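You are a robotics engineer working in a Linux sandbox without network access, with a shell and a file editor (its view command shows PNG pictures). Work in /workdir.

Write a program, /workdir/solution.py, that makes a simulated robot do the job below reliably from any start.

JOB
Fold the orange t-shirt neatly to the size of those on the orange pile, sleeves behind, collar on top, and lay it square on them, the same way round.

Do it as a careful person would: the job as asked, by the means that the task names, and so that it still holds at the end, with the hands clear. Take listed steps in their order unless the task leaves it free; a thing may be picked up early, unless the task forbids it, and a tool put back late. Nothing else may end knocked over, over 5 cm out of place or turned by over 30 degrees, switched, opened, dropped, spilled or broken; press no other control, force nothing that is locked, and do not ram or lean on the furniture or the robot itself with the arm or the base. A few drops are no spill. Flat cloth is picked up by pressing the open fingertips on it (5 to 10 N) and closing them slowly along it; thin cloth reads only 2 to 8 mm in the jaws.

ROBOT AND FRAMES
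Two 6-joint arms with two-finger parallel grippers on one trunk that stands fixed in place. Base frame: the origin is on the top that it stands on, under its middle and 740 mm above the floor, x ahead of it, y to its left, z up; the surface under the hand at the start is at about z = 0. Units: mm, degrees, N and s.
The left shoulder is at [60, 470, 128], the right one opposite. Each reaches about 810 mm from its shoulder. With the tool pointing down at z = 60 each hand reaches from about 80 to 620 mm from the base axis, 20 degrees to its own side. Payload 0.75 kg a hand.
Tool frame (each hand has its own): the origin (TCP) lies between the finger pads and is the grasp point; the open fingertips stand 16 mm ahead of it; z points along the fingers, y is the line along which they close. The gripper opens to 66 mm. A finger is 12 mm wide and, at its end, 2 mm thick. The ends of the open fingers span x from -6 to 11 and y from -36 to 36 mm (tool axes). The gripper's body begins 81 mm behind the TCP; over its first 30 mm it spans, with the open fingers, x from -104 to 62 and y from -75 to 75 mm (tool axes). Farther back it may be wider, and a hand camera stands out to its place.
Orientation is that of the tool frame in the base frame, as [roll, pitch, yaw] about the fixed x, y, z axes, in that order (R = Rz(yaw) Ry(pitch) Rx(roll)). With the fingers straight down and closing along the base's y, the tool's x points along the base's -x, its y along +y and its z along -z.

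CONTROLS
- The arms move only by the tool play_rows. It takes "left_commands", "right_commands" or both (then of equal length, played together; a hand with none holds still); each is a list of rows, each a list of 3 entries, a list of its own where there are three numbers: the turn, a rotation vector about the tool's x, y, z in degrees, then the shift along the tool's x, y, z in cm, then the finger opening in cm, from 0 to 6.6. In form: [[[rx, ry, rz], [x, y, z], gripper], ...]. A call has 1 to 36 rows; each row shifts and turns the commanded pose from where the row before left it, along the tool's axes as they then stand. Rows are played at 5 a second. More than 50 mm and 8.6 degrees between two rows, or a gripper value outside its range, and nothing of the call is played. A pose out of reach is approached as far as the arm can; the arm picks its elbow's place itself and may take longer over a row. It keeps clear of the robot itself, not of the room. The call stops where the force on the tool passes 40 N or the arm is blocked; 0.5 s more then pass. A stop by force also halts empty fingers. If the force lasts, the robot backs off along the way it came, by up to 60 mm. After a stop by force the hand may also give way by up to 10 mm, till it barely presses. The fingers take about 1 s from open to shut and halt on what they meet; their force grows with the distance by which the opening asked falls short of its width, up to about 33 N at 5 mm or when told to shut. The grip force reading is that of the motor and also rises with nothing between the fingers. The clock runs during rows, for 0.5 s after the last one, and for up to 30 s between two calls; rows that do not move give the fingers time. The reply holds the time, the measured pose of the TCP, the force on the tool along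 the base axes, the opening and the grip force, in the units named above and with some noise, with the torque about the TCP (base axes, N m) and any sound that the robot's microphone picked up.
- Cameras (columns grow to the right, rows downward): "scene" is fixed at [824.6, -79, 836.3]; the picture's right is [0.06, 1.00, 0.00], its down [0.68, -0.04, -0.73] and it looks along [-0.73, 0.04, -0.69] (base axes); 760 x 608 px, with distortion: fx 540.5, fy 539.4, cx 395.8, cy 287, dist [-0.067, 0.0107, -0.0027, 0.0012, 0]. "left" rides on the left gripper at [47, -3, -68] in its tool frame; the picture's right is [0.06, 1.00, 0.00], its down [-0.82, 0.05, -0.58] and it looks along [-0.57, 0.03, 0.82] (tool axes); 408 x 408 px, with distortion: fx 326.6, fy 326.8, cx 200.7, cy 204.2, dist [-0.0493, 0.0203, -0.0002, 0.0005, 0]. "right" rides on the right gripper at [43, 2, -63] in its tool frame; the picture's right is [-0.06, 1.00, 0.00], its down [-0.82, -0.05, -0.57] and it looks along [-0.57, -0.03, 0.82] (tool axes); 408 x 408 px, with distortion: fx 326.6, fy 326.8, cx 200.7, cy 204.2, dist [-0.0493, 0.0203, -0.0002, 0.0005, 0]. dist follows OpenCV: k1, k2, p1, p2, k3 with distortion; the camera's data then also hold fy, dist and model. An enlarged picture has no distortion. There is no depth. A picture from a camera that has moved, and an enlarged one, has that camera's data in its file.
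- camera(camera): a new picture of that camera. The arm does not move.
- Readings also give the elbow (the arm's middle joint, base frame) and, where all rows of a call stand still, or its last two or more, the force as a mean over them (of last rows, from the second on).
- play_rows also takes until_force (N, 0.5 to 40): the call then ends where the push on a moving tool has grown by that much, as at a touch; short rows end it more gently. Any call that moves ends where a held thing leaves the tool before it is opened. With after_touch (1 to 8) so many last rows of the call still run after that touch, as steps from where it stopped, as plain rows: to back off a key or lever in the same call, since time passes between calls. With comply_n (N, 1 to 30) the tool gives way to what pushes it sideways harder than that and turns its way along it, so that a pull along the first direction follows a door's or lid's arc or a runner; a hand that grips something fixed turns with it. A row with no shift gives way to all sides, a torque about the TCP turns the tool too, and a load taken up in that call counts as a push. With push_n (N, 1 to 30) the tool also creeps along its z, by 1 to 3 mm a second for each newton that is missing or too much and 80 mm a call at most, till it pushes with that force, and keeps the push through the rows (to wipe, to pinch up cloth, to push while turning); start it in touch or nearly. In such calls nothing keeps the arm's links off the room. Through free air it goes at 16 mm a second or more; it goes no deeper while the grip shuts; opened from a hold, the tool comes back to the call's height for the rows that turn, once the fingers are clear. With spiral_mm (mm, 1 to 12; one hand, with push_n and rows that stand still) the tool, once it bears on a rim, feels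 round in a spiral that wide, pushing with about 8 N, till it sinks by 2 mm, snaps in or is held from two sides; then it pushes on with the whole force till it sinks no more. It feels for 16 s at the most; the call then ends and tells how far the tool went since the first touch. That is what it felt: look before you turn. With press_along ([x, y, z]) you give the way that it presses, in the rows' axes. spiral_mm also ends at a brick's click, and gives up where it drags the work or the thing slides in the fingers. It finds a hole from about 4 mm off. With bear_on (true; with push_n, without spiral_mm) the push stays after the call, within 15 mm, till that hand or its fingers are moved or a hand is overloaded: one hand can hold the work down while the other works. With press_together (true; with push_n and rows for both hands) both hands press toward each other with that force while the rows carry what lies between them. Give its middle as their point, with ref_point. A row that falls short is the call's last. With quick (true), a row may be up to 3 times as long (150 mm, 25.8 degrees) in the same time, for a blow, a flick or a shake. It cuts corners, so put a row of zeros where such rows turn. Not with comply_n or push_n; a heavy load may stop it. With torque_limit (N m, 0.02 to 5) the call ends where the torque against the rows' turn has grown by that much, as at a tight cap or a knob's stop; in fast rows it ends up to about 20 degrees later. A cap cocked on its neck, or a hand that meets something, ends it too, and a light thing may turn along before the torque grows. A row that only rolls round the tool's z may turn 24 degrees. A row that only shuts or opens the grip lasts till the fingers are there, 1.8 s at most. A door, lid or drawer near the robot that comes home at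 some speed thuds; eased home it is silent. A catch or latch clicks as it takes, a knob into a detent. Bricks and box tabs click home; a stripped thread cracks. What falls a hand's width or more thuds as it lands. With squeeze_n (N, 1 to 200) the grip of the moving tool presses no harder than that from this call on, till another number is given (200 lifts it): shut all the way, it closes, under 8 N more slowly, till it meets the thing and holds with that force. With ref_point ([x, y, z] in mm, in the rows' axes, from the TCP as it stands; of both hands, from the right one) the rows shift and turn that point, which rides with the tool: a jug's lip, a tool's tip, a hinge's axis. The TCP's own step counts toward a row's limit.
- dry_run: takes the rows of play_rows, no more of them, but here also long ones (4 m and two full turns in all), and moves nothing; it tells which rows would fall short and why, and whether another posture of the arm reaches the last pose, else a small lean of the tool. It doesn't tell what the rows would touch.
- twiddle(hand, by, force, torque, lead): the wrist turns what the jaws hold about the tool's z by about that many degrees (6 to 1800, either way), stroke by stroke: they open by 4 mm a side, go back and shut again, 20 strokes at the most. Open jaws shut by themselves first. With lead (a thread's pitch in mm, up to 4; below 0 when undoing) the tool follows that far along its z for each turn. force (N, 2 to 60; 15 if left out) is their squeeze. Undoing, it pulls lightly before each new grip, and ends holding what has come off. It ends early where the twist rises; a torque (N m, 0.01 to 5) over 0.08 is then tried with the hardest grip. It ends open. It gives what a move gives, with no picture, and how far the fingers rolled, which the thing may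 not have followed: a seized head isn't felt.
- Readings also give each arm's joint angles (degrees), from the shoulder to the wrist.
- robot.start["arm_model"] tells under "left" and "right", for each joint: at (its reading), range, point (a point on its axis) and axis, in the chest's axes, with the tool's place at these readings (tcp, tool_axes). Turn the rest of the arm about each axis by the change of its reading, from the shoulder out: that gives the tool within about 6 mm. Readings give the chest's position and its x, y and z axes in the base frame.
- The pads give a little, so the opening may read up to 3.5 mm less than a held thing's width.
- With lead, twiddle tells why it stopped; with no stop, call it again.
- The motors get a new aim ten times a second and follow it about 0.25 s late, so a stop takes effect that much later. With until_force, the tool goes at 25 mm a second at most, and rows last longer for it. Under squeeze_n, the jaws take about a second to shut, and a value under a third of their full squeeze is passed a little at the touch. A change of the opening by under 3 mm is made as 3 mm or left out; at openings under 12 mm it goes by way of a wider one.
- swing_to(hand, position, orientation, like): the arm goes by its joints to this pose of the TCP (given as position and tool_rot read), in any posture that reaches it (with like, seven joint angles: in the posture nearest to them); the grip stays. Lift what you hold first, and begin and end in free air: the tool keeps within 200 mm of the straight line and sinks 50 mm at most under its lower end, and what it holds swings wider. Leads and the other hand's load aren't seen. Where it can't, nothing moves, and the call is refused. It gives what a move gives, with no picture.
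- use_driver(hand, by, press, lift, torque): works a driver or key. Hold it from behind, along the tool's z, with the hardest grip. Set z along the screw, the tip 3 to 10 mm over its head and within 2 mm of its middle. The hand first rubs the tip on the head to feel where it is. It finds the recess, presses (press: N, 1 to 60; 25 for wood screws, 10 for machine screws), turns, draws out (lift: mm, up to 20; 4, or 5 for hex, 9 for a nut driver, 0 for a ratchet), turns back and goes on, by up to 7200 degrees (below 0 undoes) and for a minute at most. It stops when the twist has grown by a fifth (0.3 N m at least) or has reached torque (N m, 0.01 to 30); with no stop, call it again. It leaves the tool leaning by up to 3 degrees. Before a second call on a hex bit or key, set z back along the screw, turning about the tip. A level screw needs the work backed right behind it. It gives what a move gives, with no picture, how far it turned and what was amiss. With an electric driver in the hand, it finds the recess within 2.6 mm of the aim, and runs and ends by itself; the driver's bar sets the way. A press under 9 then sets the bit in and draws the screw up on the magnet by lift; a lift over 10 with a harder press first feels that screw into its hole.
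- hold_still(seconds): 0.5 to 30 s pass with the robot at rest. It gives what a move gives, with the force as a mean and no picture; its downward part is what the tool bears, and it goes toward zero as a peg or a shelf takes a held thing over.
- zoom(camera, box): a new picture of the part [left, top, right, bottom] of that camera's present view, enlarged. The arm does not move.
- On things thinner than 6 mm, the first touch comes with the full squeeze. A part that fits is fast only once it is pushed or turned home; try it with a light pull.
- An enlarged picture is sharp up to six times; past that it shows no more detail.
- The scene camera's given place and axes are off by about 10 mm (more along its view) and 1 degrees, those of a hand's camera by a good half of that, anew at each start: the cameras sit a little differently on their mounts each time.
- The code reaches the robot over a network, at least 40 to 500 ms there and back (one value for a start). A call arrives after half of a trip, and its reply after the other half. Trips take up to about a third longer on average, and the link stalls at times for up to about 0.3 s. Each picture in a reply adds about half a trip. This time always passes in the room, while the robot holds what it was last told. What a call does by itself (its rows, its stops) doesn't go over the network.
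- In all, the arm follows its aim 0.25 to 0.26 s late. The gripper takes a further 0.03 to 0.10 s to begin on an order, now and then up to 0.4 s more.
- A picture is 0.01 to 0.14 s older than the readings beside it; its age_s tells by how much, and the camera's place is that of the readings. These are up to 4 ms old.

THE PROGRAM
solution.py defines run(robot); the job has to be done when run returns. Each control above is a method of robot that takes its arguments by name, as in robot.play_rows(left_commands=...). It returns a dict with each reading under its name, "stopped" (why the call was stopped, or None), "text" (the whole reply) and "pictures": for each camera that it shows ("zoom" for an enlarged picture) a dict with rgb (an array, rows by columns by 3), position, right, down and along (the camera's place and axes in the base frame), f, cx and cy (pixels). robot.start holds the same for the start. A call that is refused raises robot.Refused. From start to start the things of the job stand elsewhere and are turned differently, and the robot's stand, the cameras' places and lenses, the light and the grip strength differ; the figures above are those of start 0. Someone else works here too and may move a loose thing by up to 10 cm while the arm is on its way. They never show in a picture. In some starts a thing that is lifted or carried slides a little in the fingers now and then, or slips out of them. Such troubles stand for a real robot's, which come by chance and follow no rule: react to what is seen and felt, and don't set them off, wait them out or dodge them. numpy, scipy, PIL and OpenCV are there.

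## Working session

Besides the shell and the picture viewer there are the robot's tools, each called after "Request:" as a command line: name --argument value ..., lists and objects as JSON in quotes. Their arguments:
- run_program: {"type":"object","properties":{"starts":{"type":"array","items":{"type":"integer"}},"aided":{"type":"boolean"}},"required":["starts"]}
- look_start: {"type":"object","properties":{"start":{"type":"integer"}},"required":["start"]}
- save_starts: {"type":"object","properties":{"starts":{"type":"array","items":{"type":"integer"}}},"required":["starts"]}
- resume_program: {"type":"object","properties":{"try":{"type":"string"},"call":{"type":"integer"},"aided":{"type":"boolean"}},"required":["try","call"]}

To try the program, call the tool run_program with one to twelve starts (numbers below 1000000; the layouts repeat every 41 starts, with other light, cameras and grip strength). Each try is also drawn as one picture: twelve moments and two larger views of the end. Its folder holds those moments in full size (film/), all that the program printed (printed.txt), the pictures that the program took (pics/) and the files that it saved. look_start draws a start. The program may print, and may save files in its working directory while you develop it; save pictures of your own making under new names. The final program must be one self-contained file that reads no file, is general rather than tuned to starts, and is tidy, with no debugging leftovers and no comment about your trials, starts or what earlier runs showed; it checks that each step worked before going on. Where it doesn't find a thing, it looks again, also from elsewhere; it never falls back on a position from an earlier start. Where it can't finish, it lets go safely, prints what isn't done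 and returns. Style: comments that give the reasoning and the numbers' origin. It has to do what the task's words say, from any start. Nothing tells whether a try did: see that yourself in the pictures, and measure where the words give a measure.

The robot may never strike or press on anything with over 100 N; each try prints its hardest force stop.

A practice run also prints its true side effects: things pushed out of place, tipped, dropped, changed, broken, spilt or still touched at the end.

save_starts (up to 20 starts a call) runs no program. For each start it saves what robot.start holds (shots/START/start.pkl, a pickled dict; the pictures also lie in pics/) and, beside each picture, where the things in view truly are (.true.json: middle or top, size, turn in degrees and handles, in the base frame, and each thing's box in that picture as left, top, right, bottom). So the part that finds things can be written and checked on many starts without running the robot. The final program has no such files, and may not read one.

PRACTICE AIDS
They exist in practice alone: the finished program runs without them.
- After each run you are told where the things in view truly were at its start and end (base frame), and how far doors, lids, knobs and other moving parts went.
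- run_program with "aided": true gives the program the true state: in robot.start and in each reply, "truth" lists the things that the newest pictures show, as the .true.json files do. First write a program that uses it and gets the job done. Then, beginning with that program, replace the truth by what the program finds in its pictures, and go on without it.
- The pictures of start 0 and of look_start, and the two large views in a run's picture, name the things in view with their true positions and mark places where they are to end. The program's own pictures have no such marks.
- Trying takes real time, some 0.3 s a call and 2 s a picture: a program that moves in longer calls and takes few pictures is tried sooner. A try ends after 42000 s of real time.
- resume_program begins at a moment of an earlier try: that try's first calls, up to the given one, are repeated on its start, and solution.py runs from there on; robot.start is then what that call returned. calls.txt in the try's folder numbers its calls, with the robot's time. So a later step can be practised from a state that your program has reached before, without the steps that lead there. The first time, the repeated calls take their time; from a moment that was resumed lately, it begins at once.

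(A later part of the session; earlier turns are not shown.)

```bash
cd /workdir/dev; cat m.py
```

```text
# ---------------------------------------------------------------------------
# The job
# ---------------------------------------------------------------------------

PILE_TOP = 42.0
FOLDED_Z, FOLDED_TOP = 15.0, 36.0  # the height of a folded shirt's outline, and of its top
FLAT_ENOUGH = 24.0                 # mm of flaws that the folds hide
HOME_MM, HOME_DEGREES = 20.0, 9.0  # the pile is back in its place; well inside what the job allows
PILE_SPARE = 220.0                 # the table goes on this far beyond the middle of a pile


class GiveUp(Exception):
    """The job cannot be finished."""


class Misfolded(Exception):
    """The shirt has to be spread anew."""


class Job:
    def __init__(self, robot):
        self.arms = Arms(robot)
        self.eyes = Eyes(robot, self.arms)
        self.folds = Folds()
        self.pile = self.room = self.far_edge = None
        self.home = None               # where the pile lay before it was first pushed
        self.table = self.mask = None  # the newest map of the shirt, and where it covers the table
        self.grips_left = 40
        self.looks = 0  #D

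    # --- Finding things

    def survey(self):
        """A map of all the table in front of the robot."""
        x, y = GRID[..., 0], GRID[..., 1]
        front = (x > 0) & (x < 700) & (np.abs(y) < 520) & (TO_ROBOT > 30)
        self.arms.go_park()
        table = TableMap([self.eyes.take('scene')], z=FEATURE_Z)
        return self.eyes.fill(table, lambda seen: front | grown(seen.orange, 30), 8)

    def calibrate(self):
        table = self.survey()
        centres = [middle_of(mask) for mask in pieces(table.orange, neck=35)]
        views = list(table.views)
        for hand in HANDS:
            self.arms.go_park(other(hand))
            views += self.eyes.varied_views(hand, centres, 9, 0)
        pairs = matched_rays(views, centres)
        errors, gaps = fit_errors(views, pairs)
        log('calibrated', len(gaps), np.median(gaps), errors)  #D
        self.eyes.errors = errors
        self.arms.offset = {hand: errors[hand][:6] for hand in HANDS}
        views = [view.correct(errors) for view in views]
        pile, others = find_pile(TableMap(views, z=FEATURE_Z))
        self.far_edge = TableMap(views, z=0.0).far_edge()
        pile.top = PILE_TOP
        self.set_pile(pile)
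        return outline(others[0])

    def set_pile(self, pile):
        if self.home is None:
            FREE_Y[:] = np.percentile([*FREE_Y, pile.centre[1] + np.sign(pile.centre[1]) * (PILE_SPARE + WALL_GAP)], [0, 100])
        self.pile, self.room = pile, Room(pile, self.far_edge)
        log('pile', pile.pose, '%.0f x %.0f' % (pile.width, pile.length), 'edge', self.far_edge, self.true_pile())  #D

    def true_pile(self):  #D
        return [np.array([*t['centre'][:2], wrap(t['yaw'] + 90.0)]) for t in self.arms.reply.get('truth', []) if 'folded' in t['name']]  #D

    def see_stack(self, expected, z):
        """The map and the mask of the stack that is nearest to where it is expected."""
        near = polygon_mask(expected.corners(margin=30))
        off_shirt = ~grown(self.mask, 8)
        self.arms.go_park()
        table = TableMap(z=z)
        for region in (near, self.room.to_edge > 0):
            self.eyes.fill(table, lambda seen: (region | grown(seen.orange & off_shirt, 20)) & (TO_ROBOT > 20), 4)
            found = [mask for mask in pieces(table.orange & off_shirt, neck=35) if squareness(mask) > 0.7]
            if found:
                self.note('pile', table, centre=expected.centre)  #D
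                return table, min(found, key=lambda mask: distance(middle_of(mask), expected.centre))
        raise GiveUp('the pile is not to be seen')

    def measure_pile(self, expected):
        """Finds the pile anew, from straight above."""
        table, mask = self.see_stack(expected, expected.top * 0.75)
        shown = print_place(table, mask)
        seen = Stack.around(mask, shown[1] if shown else expected.up, expected.top)
        log('  seen', seen.pose, '%.0f x %.0f' % (seen.width, seen.length), 'expected', expected.pose)  #D
        self.set_pile(seen if self.home is None else expected.at(seen.pose))

    def note(self, tag, table, **more):  #D
        self.looks += 1  #D
        dump('look%02d' % self.looks, dict(views=[v.__dict__ for v in table.views], pile=self.pile.__dict__, home=self.home and self.home.__dict__, free=FREE_Y, edge=self.far_edge, errors=self.eyes.errors, truth=self.arms.reply.get('truth'), commanded=self.arms.commanded, clock=self.arms.reply['clock'], marks=getattr(self, 'marks', []), tag=tag, z=table.z, **more))  #D
        log('LOOK', self.looks, tag, len(table.views), 't', self.arms.reply['clock'], time.strftime('%H:%M'), [(t['centre'], t.get('top_z'), t.get('lies_open')) for t in self.arms.reply.get('truth', []) if 'neck' in t])  #D

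    def look(self, expected, z=CLOTH_Z):
        """Maps the shirt, which is expected round these points of the table."""
        near = grown(hull_of(expected), 20)
        off_pile = ~polygon_mask(self.pile.corners(margin=14))
        free = (self.room.to_things > 10) & (self.room.to_edge > -40)
        self.arms.go_park()
        table = TableMap(z=z, pile=self.pile)
        for region in (near, free):
            self.eyes.fill(table, lambda seen: free & (region | grown(seen.orange & off_pile, 30)), 6)
            if found := pieces(table.orange & off_pile):
                self.table, self.mask = table, found[0]
                self.note(getattr(self, 'tag', ''), table)  #D
                return
        raise GiveUp('the shirt is not to be seen')

    # --- Handling

    def attempt(self, moves, carry):
        """Runs moves, which grip, carry and let go; lets go whatever happens. Tells whether all went as planned."""
        self.grips_left -= 1
        if self.grips_left < 0:
            raise GiveUp('too many tries')
        log('CARRY', self.tag, '%.2f' % carry.strain, {h: (w[0, :4], w[-1, :4]) for h, w in carry.ways.items()})  #D
        self.marks = [w[i, :2] for w in carry.ways.values() for i in (0, -1)]  #D
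        try:
            moves(self.arms, carry)
            return True
        except Blocked as trouble:
            log('BLOCKED', trouble)  #D
            release(self.arms, list(carry.paths), min(carry.opening - 16, 40))
            return False

    def carry_out(self, carry, z=CLOTH_Z):
        """Pinches, carries, lets go and looks."""
        done = self.attempt(pinch_and_carry, carry)
        self.look(carry.footprint if done and carry.footprint is not None else outline(self.mask), z)
        return done

    # --- The pile

    def slide_pile(self, arrived, plan_haul, most):
        """Pushes the pile, and looks after each push, until arrived(pile). Tells whether it did."""
        if self.home is None and not arrived(self.pile):
            # Someone may have moved it since it was found; its place is where it lies now.
            self.measure_pile(self.pile)
            self.home = self.pile
        haul = None
        for _ in range(most):
            if arrived(self.pile):
                return True
            t0 = time.time()  #D
            haul = haul or plan_haul()
            carry = haul.next_push(self.pile)
            log('PUSH', carry and list(carry.paths), '%.1f s' % (time.time() - t0))  #D
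            if carry is None:
                return False
            try:
                push(self.arms, carry)
            except Blocked as trouble:
                log('BLOCKED', trouble)  #D
                let_go(self.arms, list(carry.paths), FULLY_OPEN)
            self.measure_pile(self.pile.at(carry.leads_to))
        return arrived(self.pile)

    def off_home(self, poses):
        """Below 1 where the pile is back in its place."""
        return np.maximum(distance(poses[..., :2], self.home.centre) / HOME_MM,
                          np.abs(wrap(poses[..., 2] - self.home.pose[2])) / HOME_DEGREES)

    def haul_home(self):
        return Haul(self.room, self.pile, None, lambda poses: np.where(self.off_home(poses) < 0.9, self.off_home(poses), np.inf))

    def haul_to(self, stack):
        """To where the folded shirt can be laid on the pile, with the way home in mind."""
        home = self.haul_home()
        return Haul(self.room, self.pile, stack, lambda poses: transfer_costs(stack, self.pile, poses) + home.remaining(poses) / 2)

    def make_room(self):
        """Slides the pile off the place where the shirt is to lie flat."""
        place = fold_place(self.room)
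        to_shirt = signed_distance(hull_of(place.unfolded(PATTERN)))

        def gaps(poses):
            return map_value(to_shirt, placed(self.pile.rim(), poses[..., :2], directions_of(poses[..., 2]))).min(-1)

        def haul_aside():
            onward = self.haul_to(folded_at(place, self.pile))
            return Haul(self.room, self.pile, box_round(self.mask), lambda poses: np.where(
                gaps(poses) > 24, onward.remaining(poses) + np.maximum(60 - gaps(poses), 0) / 40, np.inf))

        self.slide_pile(lambda pile: gaps(pile.pose) > 14, haul_aside, most=8)

    def return_pile(self):
        return self.home is None or self.slide_pile(lambda pile: self.off_home(pile.pose) < 1, self.haul_home, most=16)

    # --- Spreading

    def spread(self):
        """Lays the shirt out until it is flat, front down and where it can be folded. Returns how it lies."""
        last, kinds = None, []
        while True:
            self.make_room()
            marks = [middle_of(mark) if area(mark) > least else None
                     for mark, least in zip(print_marks(self.table, self.mask), (400, 150))]
            kind = kinds[-1] if kinds else None
            if kind == 'hem':
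                place = fold_place(self.room)
                flat = tracked(fit_lie(self.mask, [[*place.origin, place.angle]]), self.mask, (1, -1))
                log('  flat? flaws %.0f' % flaws(flat, self.mask), flat.unfolded(np.zeros(2)), flat.angle, marks)  #D
                if marks[0] is not None:
                    last.side = -last.side
                elif flaws(flat, self.mask) < FLAT_ENOUGH:
                    return flat
            # What has been tried again and again is left out, so that the shirt gets hung up anew.
            worn = {each for each, most in (('hem', 3), ('across', 3), ('cuffs', 3), ('ends', 4), ('missed', 3))
                    if kinds.count(each) >= most}
            carry = None
            if not worn:
                lie = self.folds.lie(self.mask)
                front = facing(lie, marks, kind == 'cuffs' or kind in ('hem', 'across'))
                log('  area %.0f match %.2f front %d marks %s' % (area(self.mask) / 1000, lie.match, front, marks))  #D
                if kind in ('hem', 'across'):
                    carry = self.lay_by_hem(self.hem_again(last), last.side)
                if not carry and lie.match > 0.84:
                    carry = self.lay_by_fit(lie, front)
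                if not carry and kinds:
                    carry = self.lay_by_ends()
            if not carry:
                carry, kinds = self.hang(last if kind == 'hang' else None), []
            self.tag = carry.kind  #D
            kinds.append(carry.kind if self.carry_out(carry) else 'missed')
            last = carry

    def hem_again(self, last):
        """The grips at the hem's corners, which the last lay has left on top and in front; None if they are not there."""
        grips = []
        for released, opposite in zip(last.released, last.released[::-1]):
            outward = unit(last.direction + unit(released - opposite))
            corner = corner_near(self.mask, released + 24 * outward, outward)
            if distance(corner, released) > 70:
                return None
            grips.append(corner - 24 * outward)
        return grips

    def lay_by_hem(self, grips, side):
        """side: toward which side of the grips' line the hands must lead for the front to end down."""
        if grips is None:
            return None
        lays = Lays(grips, 2 * HEM_GRIP[1] + 6, HEM_DROP, (side,))
        return named('hem', lays.onto(fold_place(self.room))) or named('across', lays.crosswise(self.room))

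    def lay_by_fit(self, lie, front):
        """The hem's corners make the shirt flat; the cuffs, or a corner and the far cuff, bring them out."""
        def grips(*corners):
            if all(lie.is_free(mirrored(corner, side)) for corner, _, side in corners):
                return [corner_grip(lie, self.mask, mirrored(corner, side), mirrored(grip, side)) for corner, grip, side in corners]
            return None

        carry = self.lay_by_hem(grips((HEM, HEM_GRIP, 1), (HEM, HEM_GRIP, -1)), front)
        # On a shirt that is nearly flat the cuffs lie tucked under.
        if area(self.mask) > 0.8 * area(PATTERN_DISTANCE < 0):
            return carry
        if not carry and (cuffs := grips((CUFF_TOP, CUFF_GRIP, 1), (CUFF_TOP, CUFF_GRIP, -1))):
            carry = named('cuffs', Lays(cuffs, 2 * CUFF_GRIP[1], CUFF_DROP, (-front,)).anywhere(self.room, by_cuffs=True))
        for side in (1, -1):
            if not carry and (ends := grips((HEM, HEM_GRIP, side), (CUFF_TOP, CUFF_GRIP, -side))):
                carry = named('ends', Lays(ends, 480.0, ENDS_DROP).anywhere(self.room))
        return carry

    def lay_by_ends(self):
        """Laid in a line, the shirt has a hem corner at one end and the far cuff at the other."""
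        ends = farthest_pair(self.mask)
        if distance(*ends) < 455 or area(self.mask) > 0.8 * area(PATTERN_DISTANCE < 0):
            return None
        grips = [tip_near(self.mask, end)[0] for end in ends]
        apart_now = distance(*grips)
        return named('ends', Lays(grips, max(min(apart_now + 35, 485), apart_now + 5), ENDS_DROP).anywhere(self.room))

    def hang(self, last):
        """Hangs the shirt up by what stands out most; after such a lay that is the end that trailed."""
        points = outline(self.mask)[::4]
        away_from = next(iter(last.ways.values()))[-1, :2] if last else middle_of(self.mask)
        tried = []
        for point in points[np.argsort(-distance(points, away_from))]:
            if all(distance(point, earlier) > 50 for earlier in tried):
                tried.append(point)
                if carry := plan_line(self.room, *tip_near(self.mask, point)):
                    return named('hang', carry)
        raise GiveUp('the shirt is out of reach')

    # --- Folding

    def fold_side(self, lie, side, open_sides, shift):
        """Folds one side onto the back, shift farther out than usual. Returns the Lie, which may have moved."""
        def line_at(x):
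            return self.pile.width / 2 + SIDE_SPARE + shift - HEM_TAPER * (SLEEVE_X - x) / (SLEEVE_X - HEM_BITE)

        for _ in range(5):
            corner = lie.unfolded(np.array([120.0, side * min(side_edges(lie, self.mask, side, [120])[0] - 25, 130)]))
            hem_x = 120 - edge_at(self.mask, corner, -lie.up) + HEM_BITE
            stations = np.r_[np.arange(hem_x - 12, 235, 12), np.arange(245.0, 385, 12)]
            over = side_edges(lie, self.mask, side, stations) - line_at(stations) - np.where(stations < 150, 8, 0)
            log('  side', side, 'hem_x %.0f' % hem_x, lie.unfolded(np.zeros(2)), '%.1f' % lie.angle, 'over', over.round())  #D
            grips = []
            for part, usual in ((stations < 240, hem_x), (stations > 240, SLEEVE_X)):
                if over[part].max() > STICKS_OUT:
                    x = usual if np.interp(usual, stations, over) > 0.6 * over[part].max() else stations[part][over[part].argmax()]
                    reach = side_edges(lie, self.mask, side, [x])[0]
                    # A small flap springs back unless it is taken well over.
                    grips.append((x, reach, min(2 * line_at(x) + SIDE_LOOP - max(reach, HEM[1] * (reach > 130)), reach - 65)))
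            if not grips:
                return lie
            carry = plan_side_fold(lie, side, grips) or plan_side_fold(lie, side, grips[-1:])
            if carry is None:
                break
            self.tag = 'side%+d' % side  #D
            log('  grips', np.array(grips))  #D
            self.carry_out(carry)
            lie = tracked(lie, self.mask, open_sides)
        raise Misfolded

    def fold(self, lie):
        """Folds both sides onto the back and the collar's half over the hem. Returns the folded shirt."""
        # A fold draws the shirt toward its side, so the side that is nearer to the middle goes first.
        first = -1 if lie.unfolded(np.zeros(2))[1] > 0 else 1
        lie = self.fold_side(lie, first, (-first,), 0.0)
        narrow = self.pile.width / 2 + SIDE_SPARE - side_edges(lie, self.mask, first, [250, 300, 350]).mean()
        lie = self.fold_side(lie, -first, (), np.clip(0.7 * narrow, -10, 10))
        for _ in range(3):
            lie = along_strip(lie, self.mask)
            feet = [lie.unfolded(np.array([200.0, side * SHOULDER_Y])) for side in (1, -1)]
            lengths = [edge_at(self.mask, foot, lie.up) for foot in feet]
            log('  shoulders', lengths, lie.unfolded(np.zeros(2)), lie.angle, [side_edges(lie, self.mask, s, [50, 120, 190, 250, 300, 350, 390]) for s in (1, -1)])  #D
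            carry = min(lengths) > 185 and plan_cross_fold(
                lie, [foot + length * lie.up for foot, length in zip(feet, lengths)], self.pile.length)
            if not carry:
                break
            self.tag = 'cross'  #D
            carry.footprint = folded_at(lie, self.pile).corners()
            if self.carry_out(carry, FOLDED_Z):
                return self.folded_shirt()
        raise Misfolded

    def folded_shirt(self):
        stack = printed_stack(self.table, self.mask)
        if stack is None:
            raise Misfolded
        sticks_out = (np.abs(stack.local(outline(self.mask))) - (stack.length / 2, stack.width / 2)).max()
        log('  folded %.0f x %.0f sticks %.0f square %.2f' % (stack.width, stack.length, sticks_out, squareness(self.mask)), stack.pose, 'print', stack.local(print_place(self.table, self.mask)[0]))  #D
        stack.top = FOLDED_TOP
        return stack

    # --- Onto the pile

    def put_on_pile(self, stack):
        def planned(pile):
            return plan_transfer(stack, self.mask, pile)

        self.measure_pile(self.pile)
        if not self.slide_pile(planned, partial(self.haul_to, stack), most=14):
            raise GiveUp('the pile cannot be brought within reach')
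        self.tag = 'transfer'  #D
        if not self.attempt(transfer, planned(self.pile)):
            raise Misfolded
        self.mask = np.zeros_like(self.mask)
        under = self.pile
        self.pile = self.pile.at(self.pile.pose)
        self.pile.top += FOLDED_TOP
        self.home = self.home or under
        self.measure_pile(self.pile)
        log('  LAID off', under.local(self.pile.centre), '%.1f' % wrap(self.pile.pose[2] - under.pose[2]))  #D

    def run(self):
        self.look(self.calibrate())
        try:
            self.put_on_pile(self.fold(self.spread()))
        except Misfolded:
            log('MISFOLDED')  #D
        finally:
            log('  HOME', self.return_pile(), self.home and self.home.pose, self.pile.pose)  #D


SIDE_SPARE = 4.0
STICKS_OUT = 22.0


def named(kind, carry):
    if carry:
        carry.kind = kind
    return carry


def run(robot):
    job = Job(robot)
    job.grips_left = 16  #D
    try:
        job.run()
    except GiveUp as reason:
        log('GIVE UP', reason)  #D
        print('Not done:', reason)
    job.arms.go_park()
```

```bash
cd /workdir/dev; cat g.py f.py
```

```text
# ---------------------------------------------------------------------------
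# Spreading the shirt
# ---------------------------------------------------------------------------

HANG_Z = 535.0   # the shirt's longest line, from a hem corner to the far sleeve, hangs free
LAY_Z = 12.0
HEM_GRIP = np.array([17.0, 140.0])  # where on the pattern a hem corner is pinched
CUFF_GRIP = np.array([322.0, 225.0])
PRINT = np.array([[268.0, 0.0], [325.0, 0.0]])  # the print's light and dark part
HEM_DROP, CUFF_DROP, ENDS_DROP = 420.0, 345.0, 290.0  # how far the shirt hangs below each pair of grips
CHANGE_OF_HANDS = 60.0  # what an extra lay costs, in the measure of the other costs


def nearest_alike(yaw, wanted):
    """The jaws are alike both ways round: yaw or its opposite, whichever is nearer to wanted."""
    return wanted + wrap(2 * (yaw - wanted)) / 2


def tip_near(mask, point, size=40.0):
    """Where to pinch the cloth's tip at point, and the heading in which the tip points."""
    cells = GRID[mask].astype(float)
    grip = cells[distance(cells, point) < size].mean(0)
    return grip, heading(grip - cells[distance(cells, point) < 2 * size].mean(0))


def corner_near(mask, point, outward):
    """The mask's point near this one that stands out most in the given direction."""
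    points = outline(mask)
    away = distance(points, point)
    points = points[away < away.min() + 45]
    return points[np.argmax(points @ outward)]


def farthest_pair(mask):
    points = outline(mask)[::3]
    spans = distance(points[:, None], points)
    return points[list(np.unravel_index(spans.argmax(), spans.shape))]


def plan_line(room, grip, yaw, surface=0.0):
    """One hand hangs the shirt up by grip and lays it down in a line, so that its lowest corner trails."""
    places, angles, directions = placings()
    line = placed(np.array([[x, y] for x in np.linspace(-260, 290, 10) for y in (-70, 0, 70)]), places, directions)
    tails, ends = places - 260 * directions, places + 260 * directions
    shared = 2 * room.crowding(line) + 0.02 * distance(tails, grip) + 0.5 * np.maximum(np.abs(ends[:, 1]) - 430, 0)
    traits = np.c_[places / 50, 3 * directions]
    options = []
    for hand in HANDS:
        turned = yaw + np.array([0.0, 30, -30, 60, -60, 90])
        strains = pinch_strain(hand, np.tile(grip, (6, 1)), turned) + np.abs(turned - yaw) / 100
        if np.isinf(strains.min()):
            continue
        # The run-up may come in at an angle, where the arm would not reach straight behind the line.
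        bends = np.array([0.0, -35, 35, -70, 70])
        run_ups = tails - 150 * directions_of(angles + bends[:, None])
        reaches = distance(run_ups, SHOULDER[hand][:2])
        run_up_costs = (0.05 * np.abs(bends)[:, None] + 0.3 * np.maximum(reaches - 620, 0) + 1000 * (reaches > 670)
                        + 0.2 * np.maximum(70 - map_value(room.to_things, run_ups), 0)
                        + 0.6 * np.maximum(150 - distance(run_ups, 0), 0))
        starts = run_ups[run_up_costs.argmin(0), np.arange(len(angles))]
        costs = (shared + run_up_costs.min(0) + 0.3 * stretch(hand, ends)
                 + 0.3 * stretch(other(hand), tails + 70 * directions))

        def build(n):
            # Up high the arm reaches farthest with the hand in line with it.
            first, top, last = (heading(point - SHOULDER[hand][:2]) for point in (grip, starts[n], ends[n]))
            first, last = nearest_alike(turned[strains.argmin()], first), nearest_alike(angles[n], last)
            carry = Carry({hand: smooth([
                [*grip, surface, first], [*grip, surface + 110, first], [*(grip + starts[n]) / 2, 400, top],
                [*starts[n], HANG_Z, top], [*tails[n], HANG_Z - 40, top],
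                [*(tails[n] + 130 * directions[n]), HANG_Z - 120, top],
                [*(ends[n] - 30 * directions[n]), 45, last], [*ends[n], LAY_Z, last]], 120)}, skews=(0,))
            carry.footprint = line[n]
            return carry
        options.append(first_possible(costs, build, traits))
    return easiest(options)


class Lays:
    """Ways in which both hands lift the shirt by two grips, stretch it and lay it down, trailing."""

    def __init__(self, grips, span, drop, sides=(1, -1)):
        """The cloth hangs down by drop. The hands lead toward the given sides of the line
        from the first grip to the second (1: its left)."""
        self.grips, self.span, self.drop, self.sides = grips, span, drop, sides

    def best(self, costs, ends, angles, run=None):
        """The best of the lays that end at ends, leading along angles, after a run of that length."""
        directions = directions_of(angles)
        starts = ends - (run or self.drop + 50) * directions
        costs = costs + 0.5 * np.maximum(110 - distance(starts, 0), 0)
        options = []
        for first_hand in HANDS:
            # Lines are headings from the right hand to the left one; past 115 degrees off y the arms would cross.
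            line_now = 90 + wrap(heading(SIDE[first_hand] * (self.grips[0] - self.grips[1])) - 90)
            within = all(min(pinch_strain(hand, np.tile(grip, (3, 1)), line_now + np.array([0, 25, -25]))) < np.inf
                         for hand, grip in zip((first_hand, other(first_hand)), self.grips))
            for side in self.sides if within and abs(line_now - 90) < 115 else ():
                lines = 90 + wrap(angles + 90 * side * SIDE[first_hand] - 90)
                halves = self.span / 2 * directions_of(lines)
                stretches = np.array([stretch(hand, at + SIDE[hand] * halves, easy)
                                      for hand in HANDS for at, easy in ((starts, 620), (ends, 570))])
                effort = 0.03 * np.abs(lines - line_now) + 0.05 * np.abs(lines - 90) + 0.3 * stretches.sum(0)
                carry = first_possible(np.where((np.abs(lines - 90) < 110) & (stretches < 130).all(0), costs + effort, np.inf),
                                       lambda n: self._carry(line_now, lines[n], starts[n], ends[n]),
                                       np.c_[ends / 50, 3 * directions])
                if carry:
                    carry.side = side
                    carry.released = [carry.ways[hand][-1, :2] for hand in (first_hand, other(first_hand))]
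                    options.append(carry)
        return easiest(options)

    def _carry(self, line_now, line, start, end):
        middle, apart_now, high = np.mean(self.grips, 0), distance(*self.grips), self.drop + 10
        direction = unit(end - start)
        # A shallow touch-down makes the cloth trail instead of piling up.
        poses = smooth([[*middle, 0, line_now, apart_now], [*middle, 90, line_now, apart_now],
                        [*(middle + start) / 2, 0.75 * high, (line_now + line) / 2, self.span],
                        [*start, high, line, self.span], [*(start + 0.28 * (end - start)), high - 70, line, self.span],
                        [*(end - 30 * direction), 40, line, self.span], [*end, LAY_Z, line, self.span]], 80)
        offsets = lifted(poses[:, 4:] / 2 * directions_of(poses[:, 3]), 0.0)
        carry = Carry({hand: np.c_[poses[:, :3] + SIDE[hand] * offsets, poses[:, 3]] for hand in HANDS})
        carry.direction = direction
        carry.footprint = placed(np.array([[x, y * max(200, self.span / 2)] for x in (20, 20 - self.drop)
                                           for y in (-1, 1)]), end, direction)
        return carry

    def anywhere(self, room, by_cuffs=False):
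        """Wherever there is room; by the cuffs, so that the hem can best be taken next."""
        places, angles, directions = placings()
        shape = np.array([[x, y] for x in np.linspace(-0.5, 0.5, 7) * self.drop for y in np.linspace(-245, 245, 7)])
        costs = 2 * room.crowding(placed(shape, places, directions))
        ends = places + (self.drop / 2 - 20) * directions
        if by_cuffs:
            near = costs < costs.min() + 70
            costs[~near] = np.inf
            costs[near] += np.minimum(hem_access(ends[near] - (CUFF_GRIP - HEM_GRIP)[0] * directions[near], angles[near]),
                                      CHANGE_OF_HANDS)
        return self.best(costs, ends, angles)

    def onto(self, lie):
        """The lay by the hem's corners that leaves the shirt lying so."""
        return self.best(np.zeros(1), lie.unfolded(HEM_GRIP[None] * (1, 0)), np.array([lie.angle + 180]))

    def crosswise(self, room):
        """A short lay that leaves the hem about along x, so that the hands can change corners."""
        ends, angles, directions = placings(20.0, 10.0)
        shape = np.array([[x, y] for x in (20, -80, -180, -280) for y in np.linspace(-160, 160, 5)])
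        across = (np.abs(directions[:, 0]) < 0.3) & (np.abs(ends[:, 1]) < 250)
        ends, angles, directions = ends[across], angles[across], directions[across]
        costs = 2 * room.crowding(placed(shape, ends, directions)) + hem_access(ends, angles + 180)
        return self.best(costs, ends, angles, run=260.0)


def hem_access(middles, angles):
    """How awkward it is to take the hem of shirts that lie back up, collar toward angles, with the
    left hand at the left corner, as the last lay needs it; inf where that cannot be done."""
    costs = np.where(np.abs(wrap(angles)) < 106, 0.05 * np.abs(wrap(angles)), np.inf)
    for hand in HANDS:
        good = np.isfinite(costs)
        corners = middles[good] + SIDE[hand] * (HEM_GRIP[1] + 8) * directions_of(angles[good] + 90)
        costs[good] += 20 * np.min([pinch_strain(hand, corners, angles[good] + 90 + skew) + abs(skew) / 100
                                    for skew in (0, 25, -25)], 0)
    return costs


def facing(lie, marks, back_up):
    """1 if the part of the shirt before the fold has its front up, else -1.
    marks: where the print's two parts are seen, if they are. back_up: it was laid so."""
    beyond = lie.beyond(lie.unfolded(PRINT))
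    for mark, spot, past in zip(marks, lie.on_table(PRINT), beyond):
        if mark is not None and distance(mark, spot) < 70 and abs(past) > 20:
            return -np.sign(past)
    if back_up:
        return -1
    return np.sign(beyond[np.argmax(np.abs(beyond))]) * (1 if all(mark is None for mark in marks) else -1)


def corner_grip(lie, mask, corner, grip):
    """Where to pinch a corner of the pattern: grip, moved as far as the mask shows the corner to be off."""
    at, inside = lie.on_table(np.array([corner, grip]))
    return corner_near(mask, at, unit(at - inside)) + inside - at


def flaws(lie, mask):
    """By how many mm the shirt's outline departs from the flat pattern's. A tucked sleeve does
    not count, and a pleat at the hem counts little, since both end up inside."""
    edge = [[x, y] for x in np.linspace(40, 230, 6) for y in (-HEM[1], HEM[1])] + [[22, y] for y in (-120, -60, 0, 60, 120)]
    edge += [mirrored(point, side) for point in (NECK_SIDE, NECK, (NECK_SIDE + SHOULDER_SEAM) / 2) for side in (1, -1)]
    return max(map_value(signed_distance(mask), lie.unfolded(np.array(edge))).max(),
               lie.outline_distance(outline(mask)).max() - 15)


# ---------------------------------------------------------------------------
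# Folding
# ---------------------------------------------------------------------------

SLEEVE_X = 305.0  # where along the pattern the sleeves are pinched
HEM_BITE = 24.0   # and how far from the hem the sides are; farther in, the corner flops back
# The side folds taper toward the hem. That gives the flaps there enough cloth to stay down,
# and makes up for the width that the cross fold squeezes out of them.
HEM_TAPER = 15.0
SIDE_LOOP, CROSS_LOOP = 33.0, 14.0  # cloth that the round of a fold and the pinched ridge take up
SHOULDER_Y = 68.0                   # the cross fold's grips hold both the shoulder and the sleeve's flap
COLLAR_EXTRA = 6.0                  # the collar's tips stand out beyond the shoulders


def fold_place(room):
    """Where both hands reach all of the flat shirt: straight ahead, hem near. The collar keeps
    on the table, and the hem far enough from the pole for the collar to be folded over it."""
    return Lie(np.clip(room.far_edge - NECK_SIDE[0] - 10, 78, 122) + PATTERN_MIDDLE[0], 0.0, 0.0)


def edge_at(mask, start, direction):
    """How far from start the mask ends along direction."""
    steps = np.arange(0.0, 320)
    return steps[map_value(mask, start + steps[:, None] * direction) > 0.5].max(initial=0)


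def side_edges(lie, mask, side, stations):
    """How far the shirt reaches to one side of its middle line at these x of the pattern."""
    return np.array([edge_at(mask, lie.unfolded(np.array([x, 0.0])), side * left_of(lie.up)) for x in stations])


def tracked(lie, mask, open_sides):
    """The pattern's place from the parts of the outline that no fold has changed."""
    points = outline(mask)
    numbers = before = np.r_[lie.origin, lie.angle]
    for tolerance in (12, 5, 3):
        x, y = Lie(*numbers).on_pattern(points).T
        use = (x > 370) & (np.abs(y) < 72)
        for side in open_sides:
            use |= (x > 45) & (x < 225) & (side * y > 0)
        if use.sum() < 30:
            break
        # The collar alone tells little of the angle; without a side, the hem is taken to have stayed.
        def misfit(n):
            hem_moved = Lie(*before).on_pattern(Lie(*n).unfolded(np.zeros(2)))[1]
            return np.r_[Lie(*n).outline_distance(points[use]), np.full(0 if open_sides else 20, hem_moved)]
        numbers = least_squares(misfit, numbers, loss='cauchy', f_scale=tolerance, x_scale=(1, 1, 0.3)).x
    return Lie(*numbers)


def along_strip(lie, mask):
    """The Lie moved onto the middle line of the strip that the side folds have left."""
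    stations = np.arange(130.0, 380, 20)
    middles = (side_edges(lie, mask, 1, stations) - side_edges(lie, mask, -1, stations)) / 2
    slope, offset = np.polyfit(stations - PATTERN_MIDDLE[0], middles, 1)
    return Lie(*(lie.origin + offset * left_of(lie.up)), lie.angle + np.degrees(np.arctan(slope)))


def fold_way(edge, goal, inward, bite, opening, land, last_tilt):
    """The way that turns the cloth's edge over from edge to goal. The inner finger bites this far
    in from the edge and the outer one stands on the table, so little cloth is gathered."""
    start, end = edge + bite * inward, goal - bite * inward
    free = distance(start, end) / 2 + 5
    # The arc is high, so that the flap hangs and does not shove the shirt. The fingers end
    # pointing back at the fold, as the cloth runs.
    rows = [[*(start - opening / 2 * inward), 0, 0]] + [
        [*(start + part * (end - start)), z, swing * last_tilt]
        for part, z, swing in ((0, 0.35 * free + 8, 0), (0.2, 0.75 * free + 10, 0), (0.5, 0.9 * free + 12, 0.3),
                               (0.8, 0.65 * free + 12, 0.7), (1.04, 0.2 * free + land, 1), (1, land, 1))]
    return np.array([[x, y, z, heading(inward) - 90, 0, tilt] for x, y, z, tilt in rows])


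def side_way(lie, side, x, reach, goal, last_tilt):
    """The way for the edge at x of the pattern, from reach to goal beside the middle line."""
    edge, landing = lie.unfolded(np.array([[x, side * reach], [x, side * goal]]))
    return fold_way(edge, landing, -side * left_of(lie.up), 25.0, 36.0, 14.0, last_tilt)


def plan_side_fold(lie, side, grips):
    """One or both hands turn a side over. grips: (x, reach, goal) for each, the hem's first."""
    options = []
    for tilt in (-50.0, -25.0, 0.0):
        ways = [side_way(lie, side, *grip, tilt if grip[0] > 150 else -45.0) for grip in grips]
        # The far hand comes across to the hem, which it only reaches with its jaws askew.
        options += [Carry(dict(zip(hands, ways)), 36.0, 22.0, (0, 25, -25, 45, -45)) for hands in (HANDS, HANDS[::-1])]
        for carry in options[-2:]:
            carry.strain += (50 + tilt) / 500
    return easiest(options)


def cross_fold_x(length):
    """Where on the pattern to fold across, for the collar's half to come out this long."""
    return NECK_SIDE[0] - length - COLLAR_EXTRA - CROSS_LOOP


def plan_cross_fold(lie, edges, length):
    """Both hands turn the shoulders at edges over onto the hem."""
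    fold = cross_fold_x(length)
    ways = []
    for edge, opposite in zip(edges, edges[::-1]):
        x, y = lie.on_pattern(edge)
        way = fold_way(edge, lie.unfolded(np.array([2 * fold + CROSS_LOOP - x, y])), -lie.up, 38.0, 44.0, 22.0, -40.0)
        # The hands are wider than the grips are apart, so their fingers lean toward each other.
        way[:, 4] = np.sign(toward(way[0, 3]) @ (opposite - edge))
        ways.append(way)
    for lean in (30, 40, 50):
        leaning = [way * [1, 1, 1, 1, lean, 1] for way in ways]
        if carry := easiest(Carry(dict(zip(hands, leaning)), pace=30.0) for hands in (HANDS, HANDS[::-1])):
            return carry
    return None


def folded_at(lie, pile):
    """Where the folded shirt will lie."""
    middle = cross_fold_x(pile.length) - pile.length / 2
    return Stack(lie.unfolded(np.array([middle, 0.0])), -lie.up, pile.width, pile.length, FOLDED_TOP)
```

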